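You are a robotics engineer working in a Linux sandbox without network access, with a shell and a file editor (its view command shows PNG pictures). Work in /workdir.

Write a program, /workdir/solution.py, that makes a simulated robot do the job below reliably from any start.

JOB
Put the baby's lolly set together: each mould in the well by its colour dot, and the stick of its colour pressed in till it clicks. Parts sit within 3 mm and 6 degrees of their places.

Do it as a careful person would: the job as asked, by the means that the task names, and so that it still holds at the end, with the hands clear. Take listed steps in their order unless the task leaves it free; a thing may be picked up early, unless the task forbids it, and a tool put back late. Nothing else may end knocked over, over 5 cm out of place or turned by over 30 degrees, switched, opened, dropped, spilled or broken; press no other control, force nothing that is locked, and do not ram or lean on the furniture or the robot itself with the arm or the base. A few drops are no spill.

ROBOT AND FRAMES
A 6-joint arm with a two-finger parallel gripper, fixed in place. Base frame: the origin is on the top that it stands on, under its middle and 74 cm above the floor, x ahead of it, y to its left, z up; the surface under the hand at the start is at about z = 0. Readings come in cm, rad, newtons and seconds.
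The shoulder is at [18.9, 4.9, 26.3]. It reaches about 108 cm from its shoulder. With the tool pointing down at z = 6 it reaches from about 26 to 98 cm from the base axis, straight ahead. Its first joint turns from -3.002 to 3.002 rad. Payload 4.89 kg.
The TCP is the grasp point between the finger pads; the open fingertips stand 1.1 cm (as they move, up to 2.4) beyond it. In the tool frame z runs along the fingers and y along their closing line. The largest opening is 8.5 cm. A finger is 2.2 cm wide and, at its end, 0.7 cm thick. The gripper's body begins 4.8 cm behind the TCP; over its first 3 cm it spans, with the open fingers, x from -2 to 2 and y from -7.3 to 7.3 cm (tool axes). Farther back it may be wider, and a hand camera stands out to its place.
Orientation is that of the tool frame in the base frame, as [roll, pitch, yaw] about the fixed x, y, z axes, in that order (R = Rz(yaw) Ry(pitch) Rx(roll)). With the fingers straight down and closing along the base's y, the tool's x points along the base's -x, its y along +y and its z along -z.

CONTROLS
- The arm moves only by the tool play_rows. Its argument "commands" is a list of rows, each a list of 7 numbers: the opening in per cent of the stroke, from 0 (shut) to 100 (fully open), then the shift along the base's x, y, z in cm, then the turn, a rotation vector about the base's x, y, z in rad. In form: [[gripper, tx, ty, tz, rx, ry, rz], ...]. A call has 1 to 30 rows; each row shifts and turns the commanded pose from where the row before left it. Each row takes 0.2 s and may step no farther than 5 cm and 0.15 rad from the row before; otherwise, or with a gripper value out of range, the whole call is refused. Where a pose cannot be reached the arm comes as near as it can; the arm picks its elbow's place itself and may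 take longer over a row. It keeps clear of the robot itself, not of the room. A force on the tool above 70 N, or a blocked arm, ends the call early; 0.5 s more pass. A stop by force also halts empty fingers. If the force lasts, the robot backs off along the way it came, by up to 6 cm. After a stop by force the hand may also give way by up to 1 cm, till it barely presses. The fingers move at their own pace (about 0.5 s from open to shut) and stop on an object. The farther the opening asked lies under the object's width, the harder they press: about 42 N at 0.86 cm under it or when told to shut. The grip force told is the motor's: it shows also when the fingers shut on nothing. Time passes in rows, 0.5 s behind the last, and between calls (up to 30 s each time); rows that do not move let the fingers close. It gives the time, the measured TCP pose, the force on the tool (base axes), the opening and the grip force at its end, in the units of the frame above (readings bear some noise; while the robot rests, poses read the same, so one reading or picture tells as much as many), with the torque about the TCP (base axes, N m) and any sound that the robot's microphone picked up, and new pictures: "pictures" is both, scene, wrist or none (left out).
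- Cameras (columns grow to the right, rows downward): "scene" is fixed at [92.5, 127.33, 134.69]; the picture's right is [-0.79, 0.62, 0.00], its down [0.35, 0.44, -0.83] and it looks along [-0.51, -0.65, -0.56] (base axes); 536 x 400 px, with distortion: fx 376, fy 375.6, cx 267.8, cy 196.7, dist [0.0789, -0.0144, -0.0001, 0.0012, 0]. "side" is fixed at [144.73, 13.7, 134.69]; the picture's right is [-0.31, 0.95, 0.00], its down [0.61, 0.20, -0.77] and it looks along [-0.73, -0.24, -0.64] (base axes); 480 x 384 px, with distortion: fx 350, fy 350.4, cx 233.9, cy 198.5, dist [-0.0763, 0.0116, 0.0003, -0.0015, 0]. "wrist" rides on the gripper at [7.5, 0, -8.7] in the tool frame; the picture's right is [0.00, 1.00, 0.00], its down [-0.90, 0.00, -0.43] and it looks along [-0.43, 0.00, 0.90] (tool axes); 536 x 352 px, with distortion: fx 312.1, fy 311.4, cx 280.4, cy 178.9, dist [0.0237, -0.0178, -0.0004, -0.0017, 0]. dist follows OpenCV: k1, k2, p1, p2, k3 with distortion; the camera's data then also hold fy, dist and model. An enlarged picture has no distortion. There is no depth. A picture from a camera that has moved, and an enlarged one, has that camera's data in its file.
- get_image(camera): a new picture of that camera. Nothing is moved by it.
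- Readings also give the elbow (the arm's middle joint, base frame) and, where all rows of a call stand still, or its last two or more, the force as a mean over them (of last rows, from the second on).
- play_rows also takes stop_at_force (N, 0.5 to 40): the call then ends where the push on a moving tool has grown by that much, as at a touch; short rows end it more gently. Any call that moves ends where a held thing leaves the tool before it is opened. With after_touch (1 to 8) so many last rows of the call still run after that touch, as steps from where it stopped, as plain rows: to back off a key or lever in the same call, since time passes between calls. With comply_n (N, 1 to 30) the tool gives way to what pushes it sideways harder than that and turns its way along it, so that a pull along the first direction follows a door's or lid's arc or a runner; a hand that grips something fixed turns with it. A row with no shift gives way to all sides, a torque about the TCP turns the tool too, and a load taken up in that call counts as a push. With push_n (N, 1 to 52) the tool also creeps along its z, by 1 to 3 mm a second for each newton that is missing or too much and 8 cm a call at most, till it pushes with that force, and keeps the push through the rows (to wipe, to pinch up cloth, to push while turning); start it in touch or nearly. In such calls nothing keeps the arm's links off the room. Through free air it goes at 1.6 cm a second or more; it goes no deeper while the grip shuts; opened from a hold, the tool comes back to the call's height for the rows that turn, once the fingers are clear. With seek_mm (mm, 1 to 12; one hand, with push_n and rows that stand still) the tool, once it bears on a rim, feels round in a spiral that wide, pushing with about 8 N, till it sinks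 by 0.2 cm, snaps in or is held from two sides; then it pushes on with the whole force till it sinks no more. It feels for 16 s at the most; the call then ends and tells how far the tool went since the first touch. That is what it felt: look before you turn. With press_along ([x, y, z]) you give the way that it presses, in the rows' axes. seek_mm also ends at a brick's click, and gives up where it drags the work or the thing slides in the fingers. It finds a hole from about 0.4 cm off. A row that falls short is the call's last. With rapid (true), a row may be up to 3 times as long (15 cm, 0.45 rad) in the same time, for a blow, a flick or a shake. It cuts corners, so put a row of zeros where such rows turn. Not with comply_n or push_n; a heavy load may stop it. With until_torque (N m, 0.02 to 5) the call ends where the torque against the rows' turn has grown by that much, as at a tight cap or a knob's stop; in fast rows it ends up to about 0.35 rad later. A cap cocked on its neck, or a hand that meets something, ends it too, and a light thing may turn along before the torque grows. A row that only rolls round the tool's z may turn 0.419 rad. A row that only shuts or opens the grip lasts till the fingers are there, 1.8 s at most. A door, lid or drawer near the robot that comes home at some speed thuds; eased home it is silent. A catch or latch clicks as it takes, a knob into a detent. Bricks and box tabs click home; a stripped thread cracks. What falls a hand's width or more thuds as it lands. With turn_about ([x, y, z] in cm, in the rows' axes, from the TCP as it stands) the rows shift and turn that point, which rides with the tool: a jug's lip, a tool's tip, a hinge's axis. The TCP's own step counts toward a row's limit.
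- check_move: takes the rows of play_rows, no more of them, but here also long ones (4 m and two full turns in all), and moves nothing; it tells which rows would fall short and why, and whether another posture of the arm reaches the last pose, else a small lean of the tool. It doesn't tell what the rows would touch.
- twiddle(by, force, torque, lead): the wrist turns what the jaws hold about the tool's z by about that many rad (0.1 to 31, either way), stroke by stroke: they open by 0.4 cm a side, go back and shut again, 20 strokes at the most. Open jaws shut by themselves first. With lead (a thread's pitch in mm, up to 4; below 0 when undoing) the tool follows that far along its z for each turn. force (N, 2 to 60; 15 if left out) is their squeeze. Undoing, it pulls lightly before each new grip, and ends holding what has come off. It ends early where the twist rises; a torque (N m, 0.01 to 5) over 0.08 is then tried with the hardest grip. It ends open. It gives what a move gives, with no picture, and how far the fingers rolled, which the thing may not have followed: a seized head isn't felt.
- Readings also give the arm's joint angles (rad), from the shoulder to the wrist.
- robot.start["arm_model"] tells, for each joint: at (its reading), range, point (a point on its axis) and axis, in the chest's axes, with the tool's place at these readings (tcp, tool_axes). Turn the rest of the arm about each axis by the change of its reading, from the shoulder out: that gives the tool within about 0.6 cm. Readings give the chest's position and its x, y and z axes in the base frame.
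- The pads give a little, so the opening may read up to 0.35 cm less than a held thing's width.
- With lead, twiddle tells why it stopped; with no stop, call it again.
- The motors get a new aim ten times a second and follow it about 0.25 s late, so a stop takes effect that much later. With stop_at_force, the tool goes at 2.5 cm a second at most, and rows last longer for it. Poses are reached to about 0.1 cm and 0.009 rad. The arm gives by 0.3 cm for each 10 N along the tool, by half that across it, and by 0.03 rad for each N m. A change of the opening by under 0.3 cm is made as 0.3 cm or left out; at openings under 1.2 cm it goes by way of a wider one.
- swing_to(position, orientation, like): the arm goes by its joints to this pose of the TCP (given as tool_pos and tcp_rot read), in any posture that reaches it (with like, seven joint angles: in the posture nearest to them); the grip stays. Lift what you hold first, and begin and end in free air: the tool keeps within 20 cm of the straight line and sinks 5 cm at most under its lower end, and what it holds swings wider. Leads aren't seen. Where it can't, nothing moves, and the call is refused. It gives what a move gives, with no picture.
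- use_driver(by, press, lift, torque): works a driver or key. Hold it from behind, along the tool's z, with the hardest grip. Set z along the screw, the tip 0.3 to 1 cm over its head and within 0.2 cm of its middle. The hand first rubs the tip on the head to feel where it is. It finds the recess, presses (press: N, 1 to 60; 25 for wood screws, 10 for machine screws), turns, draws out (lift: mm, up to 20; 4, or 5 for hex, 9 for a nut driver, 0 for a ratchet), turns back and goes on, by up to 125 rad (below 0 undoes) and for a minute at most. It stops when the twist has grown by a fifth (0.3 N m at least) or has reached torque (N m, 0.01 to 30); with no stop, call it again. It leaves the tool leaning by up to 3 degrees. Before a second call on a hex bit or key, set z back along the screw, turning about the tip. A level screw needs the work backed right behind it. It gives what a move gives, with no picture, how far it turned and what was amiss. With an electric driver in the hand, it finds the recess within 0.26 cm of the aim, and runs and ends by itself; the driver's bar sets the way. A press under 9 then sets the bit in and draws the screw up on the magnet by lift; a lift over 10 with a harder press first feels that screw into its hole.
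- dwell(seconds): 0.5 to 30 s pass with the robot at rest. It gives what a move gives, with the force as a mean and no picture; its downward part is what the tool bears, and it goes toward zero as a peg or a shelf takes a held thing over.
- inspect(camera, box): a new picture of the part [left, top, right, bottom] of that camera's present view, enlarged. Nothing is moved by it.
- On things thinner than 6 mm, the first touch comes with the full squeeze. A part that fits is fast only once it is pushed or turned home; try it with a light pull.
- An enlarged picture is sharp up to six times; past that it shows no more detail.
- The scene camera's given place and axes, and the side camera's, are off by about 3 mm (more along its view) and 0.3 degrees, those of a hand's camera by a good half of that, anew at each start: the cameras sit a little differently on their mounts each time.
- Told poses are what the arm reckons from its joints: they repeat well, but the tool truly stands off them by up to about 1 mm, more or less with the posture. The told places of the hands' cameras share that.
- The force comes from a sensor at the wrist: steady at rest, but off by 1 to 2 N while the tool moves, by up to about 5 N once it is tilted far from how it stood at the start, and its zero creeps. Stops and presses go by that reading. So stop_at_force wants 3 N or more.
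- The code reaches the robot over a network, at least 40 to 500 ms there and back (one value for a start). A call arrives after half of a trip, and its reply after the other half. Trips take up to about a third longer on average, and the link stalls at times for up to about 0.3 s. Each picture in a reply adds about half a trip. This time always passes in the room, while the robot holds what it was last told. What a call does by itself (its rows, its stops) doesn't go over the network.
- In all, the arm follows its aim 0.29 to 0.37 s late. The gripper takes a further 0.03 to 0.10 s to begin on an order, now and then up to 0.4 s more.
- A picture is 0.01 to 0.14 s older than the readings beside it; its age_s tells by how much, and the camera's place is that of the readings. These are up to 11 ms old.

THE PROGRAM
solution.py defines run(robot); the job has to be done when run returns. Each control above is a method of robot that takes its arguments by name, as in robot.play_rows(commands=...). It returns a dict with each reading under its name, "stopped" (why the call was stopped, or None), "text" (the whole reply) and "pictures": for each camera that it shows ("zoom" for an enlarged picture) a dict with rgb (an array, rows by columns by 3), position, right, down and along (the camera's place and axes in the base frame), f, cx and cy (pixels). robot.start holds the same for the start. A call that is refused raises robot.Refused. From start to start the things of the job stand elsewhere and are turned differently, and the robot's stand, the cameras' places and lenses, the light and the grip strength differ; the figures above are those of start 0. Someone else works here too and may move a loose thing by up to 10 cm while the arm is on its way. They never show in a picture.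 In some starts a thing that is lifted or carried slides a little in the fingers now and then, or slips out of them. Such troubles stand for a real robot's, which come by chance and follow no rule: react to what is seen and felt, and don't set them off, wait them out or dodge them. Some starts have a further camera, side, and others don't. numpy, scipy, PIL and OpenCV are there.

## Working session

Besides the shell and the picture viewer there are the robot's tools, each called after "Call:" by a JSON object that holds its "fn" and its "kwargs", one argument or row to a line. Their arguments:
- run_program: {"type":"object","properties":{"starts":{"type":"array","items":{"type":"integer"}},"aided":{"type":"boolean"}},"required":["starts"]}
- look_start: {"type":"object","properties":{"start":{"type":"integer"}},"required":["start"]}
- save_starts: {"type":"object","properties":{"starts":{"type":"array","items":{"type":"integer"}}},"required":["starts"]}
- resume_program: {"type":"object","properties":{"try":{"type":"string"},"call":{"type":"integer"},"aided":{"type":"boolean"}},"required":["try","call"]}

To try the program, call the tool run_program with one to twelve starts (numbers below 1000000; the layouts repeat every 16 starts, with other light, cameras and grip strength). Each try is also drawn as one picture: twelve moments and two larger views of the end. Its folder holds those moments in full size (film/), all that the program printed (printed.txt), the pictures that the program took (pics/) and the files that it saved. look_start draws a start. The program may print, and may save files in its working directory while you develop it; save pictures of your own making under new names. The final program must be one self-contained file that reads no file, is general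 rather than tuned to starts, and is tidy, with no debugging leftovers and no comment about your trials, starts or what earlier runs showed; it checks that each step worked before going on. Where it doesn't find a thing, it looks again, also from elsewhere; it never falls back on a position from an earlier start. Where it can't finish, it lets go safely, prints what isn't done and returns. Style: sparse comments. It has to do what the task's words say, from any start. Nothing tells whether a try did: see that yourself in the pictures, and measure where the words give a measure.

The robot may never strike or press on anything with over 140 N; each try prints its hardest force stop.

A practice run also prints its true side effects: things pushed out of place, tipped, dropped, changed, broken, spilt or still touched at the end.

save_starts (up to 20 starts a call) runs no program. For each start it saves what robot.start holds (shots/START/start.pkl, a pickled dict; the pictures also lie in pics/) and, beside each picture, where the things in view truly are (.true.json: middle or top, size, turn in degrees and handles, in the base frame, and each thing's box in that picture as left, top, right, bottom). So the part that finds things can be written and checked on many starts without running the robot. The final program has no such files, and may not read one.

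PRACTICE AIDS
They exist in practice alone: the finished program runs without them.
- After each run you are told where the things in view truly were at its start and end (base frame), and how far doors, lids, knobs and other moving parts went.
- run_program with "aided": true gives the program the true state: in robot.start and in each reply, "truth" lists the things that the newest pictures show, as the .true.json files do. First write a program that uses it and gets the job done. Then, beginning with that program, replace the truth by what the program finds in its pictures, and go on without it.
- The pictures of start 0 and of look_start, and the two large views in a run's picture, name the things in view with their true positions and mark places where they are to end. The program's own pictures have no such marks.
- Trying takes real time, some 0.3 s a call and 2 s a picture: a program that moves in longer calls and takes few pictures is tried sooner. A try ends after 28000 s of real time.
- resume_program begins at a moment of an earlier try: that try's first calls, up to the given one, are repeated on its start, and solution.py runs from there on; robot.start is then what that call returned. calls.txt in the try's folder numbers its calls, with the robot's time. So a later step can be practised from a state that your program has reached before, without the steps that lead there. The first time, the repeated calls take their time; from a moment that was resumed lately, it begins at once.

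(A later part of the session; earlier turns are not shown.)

```bash
cd /workdir; ls; wc -l src/*; cat src/a_vision.py
```

```text
dev
old
pics
runs
shots
solution.py
src
start0
  390 src/a_vision.py
  148 src/b_arm.py
  125 src/c_find.py
  458 src/d_job.py
   80 src/z_dev.py
 1201 total
"""Put the lolly set together: each mould into the well at its dot, then its stick till it clicks.

Lengths are in cm. A part's pose is a 4 x 4 matrix; its origin lies in the plane where stick and
mould meet, with z towards the handle and y along the oval's long axis.
"""
import itertools
from collections import namedtuple

import cv2
import numpy as np
from scipy.ndimage import gaussian_filter1d, map_coordinates
from scipy.optimize import least_squares
from scipy.spatial import ConvexHull
from scipy.spatial.transform import Rotation

UP = np.array([0.0, 0.0, 1.0])
CAMERA = np.array([7.5, 0.0, -8.7])
CAMERA_TILT = 0.444
STROKE = 8.5

STAND_TOP = 3.6
PITCH = 5.8
DOT_OFFSET = 3.9
DOT_RADIUS = 0.85
SEAT = 7.0
MOULD_HEIGHT = 6.2
BLADE = 4.6
HANDLE_TOP = 3.57
CAP = 0.38
TRAY_FLOOR = 0.4
RACK_TOP = 5.6
LEAFLET_LENGTH, LEAFLET_DEPTH, LEAFLET_HEIGHT = 42.0, 19.3, 26.5

# hue, its tolerance, saturation that is surely the colour, saturation that may be
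COLOURS = {'red': (0, 17, 0.36, 0.22), 'yellow': (48, 14, 0.46, 0.42), 'green': (114, 30, 0.29, 0.22),
           'blue': (217, 18, 0.38, 0.2), 'purple': (278, 38, 0.24, 0.1)}
# Edges are sought in these channels, which make less of light and shade than of colour.
TONE = np.array([[0.22, 0.22, 0.22], [0.71, -0.71, 0], [0.41, 0.41, -0.82]])


class Trouble(Exception):
    pass


def wrap(angle):
    return (angle + np.pi) % (2 * np.pi) - np.pi


def turn(axis, angle):
    return Rotation.from_euler(axis, angle).as_matrix()


def pose(place, axes=None):
    out = np.eye(4)
    out[:3, 3] = place
    if axes is not None:
        out[:3, :3] = axes
    return out


def carry(frame, points):
    return np.asarray(points, float) @ frame[:3, :3].T + frame[:3, 3]


def difference(start, end):
    """Shift and rotation vector that lead from one pose to another."""
    return np.r_[end[:3, 3] - start[:3, 3], Rotation.from_matrix(end[:3, :3] @ start[:3, :3].T).as_rotvec()]


def heading(vector):
    return float(np.arctan2(vector[1], vector[0]))


def tilt(frame):
    return float(np.arccos(np.clip(frame[2, 2], -1, 1)))


def oval(a, b, z, n=36):
    t = np.arange(n) * 2 * np.pi / n
    return np.c_[a * np.cos(t), b * np.sin(t), np.full(n, z)]


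def block(xs, ys, zs):
    return np.array(list(itertools.product(xs, ys, zs)), float)


def handle_shape(a=0.58, b=1.29, r=0.46):
    ball = block(*[(0, 0.45, 1)] * 3)
    ball = ball[ball.max(1) == 1]
    ball *= r / np.linalg.norm(ball, axis=1)[:, None]
    corner = np.vstack([ball + [a - r, b - r, HANDLE_TOP - r], ball[ball[:, 2] == 0] + [a - r, b - r, CAP]])
    return np.vstack([corner * sign for sign in block((-1, 1), (-1, 1), (1,))])


def mould_shape(depth):
    share = depth / MOULD_HEIGHT
    return [np.vstack([oval(1.37, 2.02, 0), oval(1.37 - 0.21 * share, 2.02 - 0.29 * share, -depth)])]


# A shape is a list of convex pieces.
MOULD = mould_shape(MOULD_HEIGHT)
MOULD_TOP = mould_shape(SEAT - STAND_TOP)
STICK_TOP = [np.vstack([oval(1.76, 2.37, 0), oval(1.76, 2.37, CAP)]), handle_shape()]
STICK = STICK_TOP + [np.vstack([oval(1.03, 1.71, 0), oval(1.03, 1.71, -0.57)]),
                     np.vstack([oval(0.155, 0.6, 0, 12), oval(0.155, 0.6, -4.2, 12), oval(0.1, 0.33, -BLADE, 12)])]
LOLLY = STICK_TOP + MOULD_TOP
MOUTH = oval(1.17, 1.82, 0)
DOT = [oval(DOT_RADIUS, DOT_RADIUS, 0)]
WELL = [oval(1.55, 2.2, STAND_TOP - SEAT)]
TABLE = [block((-300, 300), (-300, 300), (-50, 0))]
STAND = [block((-14.75, 14.75), (-7.85, 1.65), (-STAND_TOP, 0))]
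RACK = [block((-3.6, 3.6), (-2.8, 2.8), (-RACK_TOP, 0))]
LEAFLET = [np.vstack([block((-1, 1), (-1, 1), (0,)), block((-1, 1), (0,), (2,))])
           * [LEAFLET_LENGTH, LEAFLET_DEPTH, LEAFLET_HEIGHT] / 2]


def fingertip(width):
    """How far the fingertips stand beyond the TCP."""
    return float(np.sqrt(5.715 ** 2 - (width / 2 - 0.6) ** 2) - 3.315)


def finger_shape(width):
    y, z = width / 2, fingertip(width)
    pad = np.vstack([block((-1.1, 1.1), (y, y + 0.75), (z,)), block((-1.1, 1.1), (y, y + 1.5), (z - 3.8,))])
    link = np.vstack([block((-1.4, 1.4), (y + 0.5, y + 1.9), (z - 3.2,)),
                      block((-1.95, 1.95), (y + 0.25, y + 3.6), (z - 4.8, z - 6.5))])
    knuckle = np.vstack([block((-1.95, 1.95), (y + 1, y + 3.6), (z - 4.8, z - 6.5)), block((-2, 2), (5.4 + y / 4,), (-5.2, -7))])
    return [piece * [1, side, 1] for piece in (pad, link, knuckle) for side in (-1, 1)]


def colour_maps(rgb):
    """For each colour: 2 where it surely is, 1 where it may be and joins on to that, else 0."""
    image = cv2.GaussianBlur(rgb.astype(np.float32), (0, 0), 0.8) / 255
    hue, sat, val = cv2.split(cv2.cvtColor(image, cv2.COLOR_RGB2HSV))
    maps = {}
    for name, (middle, spread, sure, maybe) in COLOURS.items():
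        fits = (np.abs((hue - middle + 180) % 360 - 180) < spread) & (sat * val > 0.035)
        strength = sat
        if name == 'green':
            strength = 1 - image[..., 2] / (image[..., 1] + 1e-3)
        if name == 'yellow':
            strength = sat + np.clip(val - 0.8, 0, 0.16)
        core = fits & (strength > sure) & (sat * val > 0.08)
        _, regions = cv2.connectedComponents((fits & (strength > maybe)).astype(np.uint8))
        seeds = np.bincount(regions[core], minlength=regions.max() + 1)
        seeds[0] = 0
        maps[name] = (seeds >= 6)[regions] * (1 + core.astype(np.uint8))
    return maps


def sample(image, pixels, order=1):
    at = [pixels[..., 1], pixels[..., 0]]
    if image.ndim == 2:
        return map_coordinates(image, at, float, order, 'nearest')
    return np.stack([map_coordinates(image[..., k], at, float, order, 'nearest') for k in range(3)], -1)


def grow(mask, pixels):
    return cv2.dilate(mask, cv2.getStructuringElement(cv2.MORPH_ELLIPSE, (2 * pixels + 1,) * 2))


class View:
    """A wrist picture as a pinhole view; mount is the correction of the camera's told place."""

    def __init__(self, picture, tool, width, mount):
        self.f = float(picture['f'])
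        self.centre = np.array([picture['cx'], picture['cy']], float)
        self.rgb = np.ascontiguousarray(picture['rgb'])
        if picture.get('dist') is not None:
            ideal = np.array([[self.f, 0, self.centre[0]], [0, self.f, self.centre[1]], [0, 0, 1]])
            real = ideal.copy()
            real[1, 1] = picture.get('fy', self.f)
            maps = cv2.initUndistortRectifyMap(real, np.array(picture['dist'], float), None, ideal,
                                               self.rgb.shape[1::-1], cv2.CV_32FC1)
            self.rgb = cv2.remap(self.rgb, *maps, cv2.INTER_CUBIC, borderMode=cv2.BORDER_REPLICATE)
        self.told = pose(picture['position'], np.array([picture[k] for k in ('right', 'down', 'along')]).T)
        self.tool = tool
        self.remount(mount)
        self.fingers = grow(self.draw(finger_shape(width), tool), round(self.f / 150))
        self.maps = colour_maps(self.rgb)
        self.tone = np.float32(self.rgb @ TONE.T)

    def remount(self, mount):
        frame = self.told @ pose(mount[:3], Rotation.from_rotvec(mount[3:]).as_matrix())
        self.axes, self.place = frame[:3, :3], frame[:3, 3]

    def project(self, points):
        local = (np.asarray(points, float) - self.place) @ self.axes
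        return self.centre + self.f * local[..., :2] / np.maximum(local[..., 2:], 0.5)

    def ray(self, pixels):
        flat = (np.asarray(pixels, float) - self.centre) / self.f
        return np.concatenate([flat, np.ones_like(flat[..., :1])], -1) @ self.axes.T

    def on_level(self, pixels, z):
        ray = self.ray(pixels)
        return self.place + ray * (z - self.place[2]) / np.minimum(ray[..., 2:], -0.05)

    def lookup(self, image, pixels, outside):
        u, v = np.round(pixels).astype(int).T
        inside = (u >= 2) & (v >= 2) & (u < image.shape[1] - 2) & (v < image.shape[0] - 2)
        return np.where(inside, image[v * inside, u * inside], outside)

    def shows(self, point):
        return not self.lookup(self.fingers, self.project([point]), 1)[0]

    def draw(self, shape, frame):
        mask = np.zeros(self.rgb.shape[:2], np.uint8)
        for piece in shape:
            corners = np.clip(self.project(carry(frame, piece)), -4000, 4000)
            cv2.fillConvexPoly(mask, cv2.convexHull(np.int32(corners * 8)), 1, shift=3)
        return mask

    def blobs(self, colour):
        contours, _ = cv2.findContours(self.maps[colour], cv2.RETR_EXTERNAL, cv2.CHAIN_APPROX_NONE)
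        return [contour[:, 0] for contour in contours if cv2.contourArea(contour) > 20]

    def step_at(self, pixels, normals):
        """Where exactly, along the normals, the colour steps near these pixels; and by how much."""
        profile = sample(self.tone, pixels[:, None] + normals[:, None] * np.arange(-3, 3.1, 0.5)[:, None])
        outer = profile[:, -2:].mean(1)
        step = profile[:, :2].mean(1) - outer
        size = np.linalg.norm(step, axis=1) + 1e-6
        share = np.clip(np.einsum('ijk,ik->ij', profile - outer[:, None], step) / size[:, None] ** 2, 0, 1)
        return share.sum(1) * 0.5 - 3.25, size

    def outline(self, shape, frame):
        """Points of a shape that lie on its outline in the picture, and the outward normals there."""
        hulls = []
        for piece in shape:
            flat = self.project(carry(frame, piece))
            ring = cv2.convexHull(flat.astype(np.float32), returnPoints=False)[:, 0]
            sides = flat[np.roll(ring, -1)] - flat[ring]
            lengths = np.linalg.norm(sides, axis=1) + 1e-9
            normals = sides[:, ::-1] * [1, -1] / lengths[:, None]
            hulls.append((piece[ring], lengths, normals, (normals * flat[ring]).sum(1)))
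        spacing = max(2.0, max(lengths.sum() for _, lengths, _, _ in hulls) / 70)
        found = []
        for corners, lengths, normals, _ in hulls:
            run = np.r_[0, np.cumsum(lengths)]
            at = np.interp(np.arange(0, run[-1] - 0.01, spacing), run, np.arange(len(run)))
            k, share = at.astype(int), at[:, None] % 1
            found.append(np.c_[corners[k] * (1 - share) + np.roll(corners, -1, 0)[k] * share, normals[k]])
        points, normals = np.hsplit(np.vstack(found), [3])
        outside = self.project(carry(frame, points)) + 2 * normals
        free = np.all([(outside @ n.T - offsets).max(1) > 1.5 for _, _, n, offsets in hulls], 0)
        return points[free], normals[free]


# Points of a part, the normals of its outline there, the pixels where they show and their weights
Marks = namedtuple('Marks', 'points normals pixels weights')
Fit = namedtuple('Fit', 'pose score')


class Sighting:
    """What a view shows of one colour, leaving out the fingers, other colours and the known things."""

    def __init__(self, view, colour, known=()):
        self.view, self.map = view, view.maps[colour]
        self.cover = view.fingers | np.any([m > 1 for name, m in view.maps.items() if name != colour], 0)
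        for thing in known:
            self.cover |= grow(view.draw(*thing), round(view.f / 150))

    def scale(self, frame):
        return self.view.f / np.linalg.norm(frame[:3, 3] - self.view.place)

    def trace(self, points, normals, frame, reach):
        """Look along the normals for the step from the part's colour to something else."""
        view, pixels = self.view, self.view.project(carry(frame, points))
        free = (view.lookup(self.cover, pixels + 3 * normals, 1) | view.lookup(self.cover, pixels - 2 * normals, 1)) == 0
        points, normals, pixels = points[free], normals[free], pixels[free]
        stride = max(0.5, reach / 16)
        count, gap = int(reach / stride) + 1, int(np.ceil(2 / stride))
        offsets = np.arange(-count - gap, count + gap + 1) * stride
        across = pixels[:, None] + normals[:, None] * offsets[:, None]
        colour, level, hidden = sample(view.tone, across), sample(self.map, across), sample(self.cover, across, 0)
        inner, outer, offsets = slice(0, -2 * gap), slice(2 * gap, None), offsets[gap:-gap]
        slope = np.linalg.norm(gaussian_filter1d(colour, max(0.7, 1 / stride), axis=1, order=1), axis=2)[:, gap:-gap]
        merit = (np.sqrt(slope) * np.interp(level[:, inner], [0, 1, 2], [0.4, 0.8, 1]) * (1 - hidden[:, inner])
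                 * np.interp(level[:, outer], [0, 1, 2], [1, 0.7, 0.15]) * (1 - 0.3 * (offsets / reach) ** 2))
        pixels = pixels + normals * offsets[merit.argmax(1), None]
        rest, size = view.step_at(pixels, normals)
        good = ((size > 10) & (sample(self.map, pixels + 3 * normals) < 1.9)
                & (view.lookup(self.cover, pixels + 3 * normals, 1) == 0))
        return Marks(points, normals, pixels + normals * rest[:, None], good * min(1, 30 / (len(good) + 1)))

    def mouth(self, frame):
        """The near half of a mould's mouth, where its dark inside meets the rim."""
        view, eye = self.view, carry(np.linalg.inv(frame), self.view.place)
        rim = MOUTH[MOUTH @ eye > 0]
        outward = rim / np.linalg.norm(rim, axis=1)[:, None]
        pixels = view.project(carry(frame, rim[:, None] + outward[:, None] * np.arange(-0.6, 0.6, 0.02)[:, None]))
        solid = cv2.erode(np.uint8((self.map > 0) & (view.fingers == 0)), np.ones((5, 5), np.uint8))
        rise = gaussian_filter1d(sample(view.rgb, pixels).max(2), 2, axis=1, order=1) * sample(solid, pixels, 0)
        ring = view.project(carry(frame, MOUTH))
        tangents = (np.roll(ring, 1, 0) - np.roll(ring, -1, 0))[MOUTH @ eye > 0]
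        normals = tangents[:, ::-1] * [1, -1] / np.linalg.norm(tangents, axis=1)[:, None]
        clear = eye[2] > 0.3 * np.linalg.norm(eye) and self.scale(frame) > 12
        return Marks(rim, normals, pixels[np.arange(len(rim)), rise.argmax(1)], (rise.max(1) > 1.5) * float(clear))

    def tip(self, frame, reach):
        """The end of a stick's blade, which tells most about its slant."""
        ends = self.view.project(carry(frame, [[0, 0, 0], [0, 0, -BLADE]]))
        way = (ends[1] - ends[0]) / np.linalg.norm(ends[1] - ends[0])
        point = STICK[-1][np.argmax(self.view.project(carry(frame, STICK[-1])) @ way)]
        marks = self.trace(point[None], way[None], frame, reach)
        clear = (self.view.project(carry(frame, STICK_TOP[0])) @ way).max() < ends[1] @ way - 6
        return marks._replace(weights=marks.weights * 8 * clear)

    def marks(self, shape, frame, reach):
        pixels = max(2.5, reach * self.scale(frame))
        found = [self.trace(*self.view.outline(shape, frame), frame, pixels)]
        if shape is STICK:
            found.append(self.tip(frame, 2 * pixels))
        if (shape is MOULD or shape is MOULD_TOP) and reach < 0.4:
            found.append(self.mouth(frame))
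        return Marks(*map(np.concatenate, zip(*found)))

    def errors(self, marks, frame):
        """How far the marks lie beyond the outline, in pixels, and the slopes of that with the pose."""
        view, solid = self.view, carry(frame, marks.points)
        local = (solid - view.place) @ view.axes
        depth = np.maximum(local[:, 2:], 0.5)
        slope = np.c_[marks.normals, -(marks.normals * local[:, :2] / depth).sum(1)] @ view.axes.T * view.f / depth
        return ((marks.pixels - view.project(solid)) * marks.normals).sum(1), np.c_[slope, np.cross(solid - frame[:3, 3], slope)]

    def agreement(self, shape, frame):
        """The share of the outline that shows as an edge, less if the colour does not fill it."""
        scale = self.scale(frame)
        marks = self.trace(*self.view.outline(shape, frame), frame, max(3, 0.3 * scale))
        inside = self.map[(self.view.draw(shape, frame) > 0) & (self.cover == 0)]
        if len(marks.points) < 10 or len(inside) < 20:
            return None
        near = np.abs(self.errors(marks, frame)[0]) < max(1.3, 0.1 * scale)
        return float(np.mean(near & (marks.weights > 0)) * min(1, 2 * np.mean(inside > 0)))


def fit(sightings, shape, start, slack, axes, reaches):
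    """The pose whose outlines match best; slack is its give from start, in shift and turn about the axes."""
    basis = np.kron(np.eye(2), axes)
    stiffness = np.diag(1 / np.asarray(slack, float) ** 2)
    frame = start
    for reach in reaches:
        traced = [(s, s.marks(shape, frame, reach), s.scale(frame)) for s in sightings]
        for narrow in (0.6, 0.4, 0.25):
            normal, pull = stiffness.copy(), -stiffness @ basis.T @ difference(start, frame)
            for s, marks, scale in traced:
                error, slope = s.errors(marks, frame)
                slope = slope @ basis
                weight = marks.weights / max(0.5, 0.04 * scale) ** 2 / (1 + (error / max(1.5, 2 * narrow * reach * scale)) ** 2) ** 2
                normal += slope.T @ (slope * weight[:, None])
                pull += slope.T @ (weight * error)
            step = np.linalg.solve(normal + np.diag([1, 1, 1, 20, 20, 20]), pull)
            step = basis @ step / max(1, np.linalg.norm(step[:3]) / reach, np.linalg.norm(step[3:]) / 0.2)
            frame = pose(frame[:3, 3] + step[:3], Rotation.from_rotvec(step[3:]).as_matrix() @ frame[:3, :3])
    scores = [score for score in (s.agreement(shape, frame) for s in sightings) if score is not None]
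    return Fit(frame, float(np.mean(scores)) if scores else 0.0)


def measure(views, colour, shape, start, slack, known=(), axes=np.eye(3)):
    """Fit a part close to where it is thought to be and, if that is not convincing, farther afield."""
    sightings = [Sighting(view, colour, known) for view in views]
    near = fit(sightings, shape, start, slack, axes, (0.5, 0.35, 0.25, 0.15, 0.15))
    if near.score > 0.9:
        return near
    far = fit(sightings, shape, start, slack, axes, (1.6, 1.2, 0.9, 0.6, 0.35, 0.25, 0.15, 0.15))
    return far if far.score > near.score + 0.03 else near


def dots_in(view):
    """Round spots of a dot's size at the level of the stand's top."""
    spots = []
    for colour in COLOURS:
        cover = Sighting(view, colour).cover
        for blob in view.blobs(colour):
            line = gaussian_filter1d(blob.astype(float), 1.5, axis=0, mode='wrap')
            along = np.roll(line, -2, 0) - np.roll(line, 2, 0)
            normals = along[:, ::-1] * [-1, 1] / (np.linalg.norm(along, axis=1)[:, None] + 1e-9)
            line += 0.25 * normals
            rest, size = view.step_at(line, normals)
            edge = (line + normals * rest[:, None])[(size > 14) & (view.lookup(cover, line + 3 * normals, 1) == 0)]
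            if len(edge) < 12:
                continue
            rim = view.on_level(edge, STAND_TOP)[:, :2]
            mean = rim.mean(0)
            x, y, c = np.linalg.lstsq(np.c_[2 * (rim - mean), np.ones(len(rim))], ((rim - mean) ** 2).sum(1), None)[0]
            radii = np.linalg.norm(rim - mean - [x, y], axis=1)
            if abs(radii.mean() - DOT_RADIUS) < 0.13 and radii.std() < 0.05 and np.hypot(x, y) < 0.35:
                spots.append((colour, np.r_[mean + [x, y], STAND_TOP]))
    return spots
```

```bash
cd /workdir; cat src/b_arm.py src/c_find.py
```

```text
FIRST_AXIS = np.array([6.0, 0.0])
WRIST = 24.2
WRIST_OFFSET = 13.4
FLIP = np.diag([1.0, -1.0, -1.0])


def attitude(bearing, lean):
    """Tool axes with the camera towards a bearing and the wrist leaning that way."""
    return turn('z', bearing) @ turn('y', lean) @ FLIP


def shifted(frame, by):
    return pose(by) @ frame


def backed(tool, by):
    return tool @ pose([0, 0, -by])


def wrist_of(tool):
    return backed(tool, WRIST)[:2, 3] - FIRST_AXIS


def winding(tool):
    """The first joint's angle, and the camera's bearing from it; the last joint's stops lie about 0 and 2 pi."""
    wrist = wrist_of(tool)
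    first = heading(wrist) - np.arcsin(min(1, WRIST_OFFSET / np.linalg.norm(wrist)))
    return first, (heading(tool[:3, 1]) + np.pi / 2 - first) % (2 * np.pi)


def sampled(curve, step, swing):
    """Poses along a curve, without its start, no farther apart than step and swing."""
    count = 1
    for _ in range(12):
        poses = [curve(share) for share in np.linspace(0, 1, count + 1)]
        gaps = np.array([difference(a, b) for a, b in zip(poses, poses[1:])])
        excess = max(np.linalg.norm(gaps[:, :3], axis=1).max() / step, np.linalg.norm(gaps[:, 3:], axis=1).max() / swing)
        middle = np.abs(difference(poses[0], curve(0.5))[3:]).sum() if count == 1 else 0
        if excess <= 1 and middle < 1:
            return poses[1:]
        count = max(count + 1, int(np.ceil(count * excess)))
    raise Trouble('no smooth way')


def line(start, end, step=4.0, swing=0.13):
    gap = difference(start, end)
    return sampled(lambda share: pose(start[:3, 3] + share * gap[:3],
                                      Rotation.from_rotvec(share * gap[3:]).as_matrix() @ start[:3, :3]), step, swing)


def sweep(start, end, step=4.0, swing=0.13):
    """Like line, but turning the way that the last joint allows, with the wrist kept off the robot's body."""
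    first, last = sum(winding(start)), sum(winding(end))
    upright = turn('z', -first) @ start[:3, :3]
    lean = Rotation.from_matrix(turn('z', -last) @ end[:3, :3] @ upright.T).as_rotvec()
    radii = [min(36, np.linalg.norm(wrist_of(tool))) for tool in (start, end)]

    def curve(share):
        tool = pose(start[:3, 3] + share * (end[:3, 3] - start[:3, 3]),
                    turn('z', first + share * (last - first)) @ Rotation.from_rotvec(share * lean).as_matrix() @ upright)
        wrist = wrist_of(tool)
        least = np.interp(share, [0, 0.3, 0.7, 1], [radii[0], 36, 36, radii[1]])
        return shifted(tool, np.r_[wrist * max(0, least / np.linalg.norm(wrist) - 1), 0])

    return sampled(curve, step, swing)


def hand_shape(width):
    y, z = width / 2, fingertip(width)
    link = np.vstack([block((-1.4, 1.4), (y, y + 2), (z - 3.6,)), block((-2, 2), (y, 6.4 + y / 4), (-6.2, -8.5))])
    camera = np.vstack([block((6.3, 10), (-1.5, 1.5), (-11.8, -8.1)), block((3.5,), (-1, 1), (-14, -11))])
    return finger_shape(width)[:2] + [link, link * [1, -1, 1], camera, block((-2, 2), (-4, 4), (-7.8, -4.8)),
                                      np.vstack([oval(4, 4, -7.8, 12), oval(4.3, 4.3, -19, 12)]),
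                                      np.vstack([oval(6, 6, -19, 12), oval(6, 6, -31, 12)])]


def solids(shape, frame=np.eye(4)):
    return [(points, ConvexHull(points).equations) for points in (carry(frame, piece) for piece in shape)]


def beyond(points, faces):
    return (points @ faces[:, :3].T + faces[:, 3]).min(0).max()


def clearance(shape, frames, obstacles, enough=4.0):
    """The least gap between a shape, in any of these poses, and the obstacles."""
    pieces, whole = solids(shape), np.vstack(shape)
    least = enough
    for frame in frames:
        placed, inverse = carry(frame, whole), np.linalg.inv(frame)
        for points, faces in obstacles:
            if beyond(placed, faces) < least:
                local = carry(inverse, points)
                least = min(least, *(max(beyond(local, own), beyond(carry(frame, piece), faces)) for piece, own in pieces))
    return least


class Arm:
    def __init__(self, robot):
        self.robot = robot
        self.state = robot.start
        self.aim = self.tool
        self.opening = min(STROKE, self.width)
        self.heard = ''

    @property
    def tool(self):
        return pose(self.state['tool_pos'], Rotation.from_euler('xyz', self.state['tcp_rot']).as_matrix())

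    @property
    def width(self):
        return float(self.state['grip_width'])

    @property
    def force(self):
        return np.array(self.state['contact_force'], float)

    def rows(self, poses):
        poses = [pose(frame[:3, 3].round(2), frame[:3, :3]) for frame in [self.aim] + poses]
        return [[100 * self.opening / STROKE, *difference(a, b).tolist()] for a, b in zip(poses, poses[1:])]

    def reaches(self, poses):
        return 'every row is in reach' in self.robot.check_move(commands=self.rows(poses))['text']

    def follow(self, poses, **options):
        """Play a path; false if it was stopped on the way."""
        for k in range(0, len(poses), 30):
            self.state = self.robot.play_rows(commands=self.rows(poses[k:k + 30]), **options)
            self.heard += self.state['text'].partition('heard:')[2].partition('\n')[0]
            if self.state['stopped']:
                self.aim = self.tool
                return False
            self.aim = poses[k:k + 30][-1]
        return True

    def slide(self, goal, step=4.0, **options):
        return self.follow(line(self.aim, goal, step), **options)

    def grip(self, opening):
        self.opening = float(opening)
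        self.follow([self.aim] * 3)

    def settle(self):
        """In free air, draw the reckoned aim towards where the tool stands."""
        gap = difference(self.aim, self.tool) * 0.3
        self.aim = pose(self.aim[:3, 3] + gap[:3], Rotation.from_rotvec(gap[3:]).as_matrix() @ self.aim[:3, :3])


def row_frame(spots, slots):
    """The stand's frame through its dots: origin at the middle one, x along the row."""
    steps = PITCH * np.array([slots[colour] for colour, _ in spots], float)
    points = np.array([point for _, point in spots])
    axes = turn('z', heading((steps - steps.mean()) @ points))
    frame = pose(points.mean(0) - steps.mean() * axes[:, 0], axes)
    return frame, np.linalg.norm(points - carry(frame, np.outer(steps, [1, 0, 0])), axis=1).max()


def well_contrast(views, frame):
    """How much darker it is where a stand in this frame has its wells than between them."""
    points = carry(frame, [[k * PITCH / 2, -DOT_OFFSET, 0] for k in range(-4, 5)])
    steps = []
    for view in views:
        light = view.lookup(np.where(view.fingers, np.nan, view.rgb.min(2)), view.project(points), np.nan)
        steps.extend(np.diff(light) * [1, -1, 1, -1, 1, -1, 1, -1])
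    return np.nansum(steps)


def find_stand(views):
    """The stand's frame, with y from the wells to the dots, and each colour's place along the row."""
    spots = [spot for view in views for spot in dots_in(view)]
    for (one, p), (other, q) in itertools.combinations(spots, 2):
        if one == other or abs(np.linalg.norm(q - p) - PITCH) > 0.4:
            continue
        slots, row = {}, []
        for colour, point in spots:
            k = round((point - p) @ (q - p) / np.sum((q - p) ** 2))
            if abs(k) <= 4 and np.linalg.norm(point - p - k * (q - p)) < 0.5 + 0.3 * abs(k):
                slots[colour] = k
                row.append((colour, point))
        middle = min(slots.values()) + 2
        if sorted(k - middle for k in slots.values()) == [-2, -1, 0, 1, 2]:
            ways = [{colour: sign * (k - middle) for colour, k in slots.items()} for sign in (1, -1)]
            slots = max(ways, key=lambda way: well_contrast(views, row_frame(row, way)[0]))
            frame, error = row_frame(row, slots)
            if error < 0.8:
                return frame, slots
    return None


def stand_dots(view, stand, slots, within):
    return [(colour, point) for colour, point in dots_in(view)
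            if np.linalg.norm(point - carry(stand, [slots[colour] * PITCH, 0, 0])) < within]


def calibrate(views, stand, slots):
    """The camera's true seat on the hand, from the dots as several views show them; also what error is left."""
    seen = [(view, np.array([slots[colour] for colour, _ in spots]), view.project([point for _, point in spots]))
            for view in views for spots in [stand_dots(view, stand, slots, 1.0)] if spots]

    def errors(x):
        along = PITCH * np.array([np.cos(x[8]), np.sin(x[8])])
        gaps = []
        for view, steps, pixels in seen:
            view.remount(x[:6])
            gaps.append((view.on_level(pixels, STAND_TOP)[:, :2] - x[6:8] - np.outer(steps, along)).ravel())
        return np.r_[x[:3] / 0.2, x[3:6] / 0.003, np.concatenate(gaps) / 0.05]

    result = least_squares(errors, np.r_[np.zeros(6), stand[:2, 3], heading(stand[:, 0])], loss='soft_l1')
    return result.x[:6], 0.05 * np.abs(errors(result.x)[6:]).mean()


def find_leaflet(views):
    """The pose in which the leaflet's two faces lie on paper-white in all views."""
    grid = np.stack(np.meshgrid(np.arange(-20, 130.0), np.arange(-110, 110.0), indexing='ij'), -1)
    heights = np.linspace(1.5, LEAFLET_HEIGHT - 1, 7)
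    votes = np.zeros((len(heights), *grid.shape[:2]))
    for view in views:
        light = cv2.morphologyEx(view.rgb.min(2), cv2.MORPH_CLOSE, np.ones((13, 13), np.uint8))
        pale = light > 1.35 * np.percentile(light[view.fingers == 0], 35)
        vote = np.where(view.fingers, 0, np.where(pale, 1, -3))
        for layer, z in zip(votes, heights):
            points = np.c_[grid.reshape(-1, 2), np.full(layer.size, z)]
            layer += view.lookup(vote, view.project(points), 0).reshape(layer.shape)
    best = Fit(None, 0)
    for yaw in np.radians(np.arange(0, 180, 3)):
        total = 0
        for layer, z in zip(votes, heights):
            half = LEAFLET_DEPTH / 2 * (1 - z / LEAFLET_HEIGHT)
            outline = block(np.linspace(-0.48, 0.48, 21) * LEAFLET_LENGTH, (-half, half), (0,)) @ turn('z', yaw).T
            kernel = np.zeros((51, 51))
            np.add.at(kernel, tuple(np.round(outline[:, :2]).astype(int).T + 25), 1)
            total = total + cv2.filter2D(layer, -1, kernel, borderType=cv2.BORDER_CONSTANT)
        if total.max() > best.score:
            best = Fit(pose(np.r_[grid.reshape(-1, 2)[total.argmax()], 0], turn('z', yaw)), total.max())
    return best


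Rest = namedtuple('Rest', 'shape pose bulk')
Find = namedtuple('Find', 'shape pose score')

# How a part may rest, and where the middle of what shows of it then is, in its own frame.
RESTS = {'mould': [Rest(MOULD, pose([0, 0, MOULD_HEIGHT + TRAY_FLOOR / 2]), [0, 0, -3])],
         'stick': [Rest(STICK_TOP, pose([0, 0, RACK_TOP]), [0, 0, 1])]}
ON_LEVEL = [3, 3, 0.15, 0.002, 0.002, 2]


def find_parts(views, colour, rests, known=()):
    """Places where the views agree on a part of this colour, the likeliest first."""
    finds = []
    for rest in rests:
        level = carry(rest.pose, rest.bulk)[2]
        tried = []
        for view, blob in ((view, blob) for view in views for blob in view.blobs(colour)):
            spot = view.on_level(blob.mean(0), level)
            size = cv2.contourArea(blob) * (((spot - view.place) @ view.axes[:, 2]) / view.f) ** 2
            if not 4 < size < 50 or any(np.linalg.norm(spot - other) < 1.2 for other in tried):
                continue
            showing = [v for v in views if v.shows(spot)]
            hits = [v.lookup(grow(v.maps[colour], round(v.f / np.linalg.norm(spot - v.place))), v.project([spot]), 0)[0] > 0
                    for v in showing]
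            if not showing or np.mean(hits) < 0.6:
                continue
            tried.append(spot)
            fits = []
            for yaw in np.radians(range(0, 180 if tilt(rest.pose) < 0.1 else 360, 60)):
                start = pose([0, 0, 0], turn('z', yaw)) @ rest.pose
                start = shifted(start, spot - carry(start, rest.bulk))
                fits.append(measure(showing, colour, rest.shape, start, ON_LEVEL, known))
            best = max(fits, key=lambda result: result.score)
            finds.append(Find(rest.shape, best.pose, best.score))
    return sorted(finds, key=lambda find: -find.score)
```

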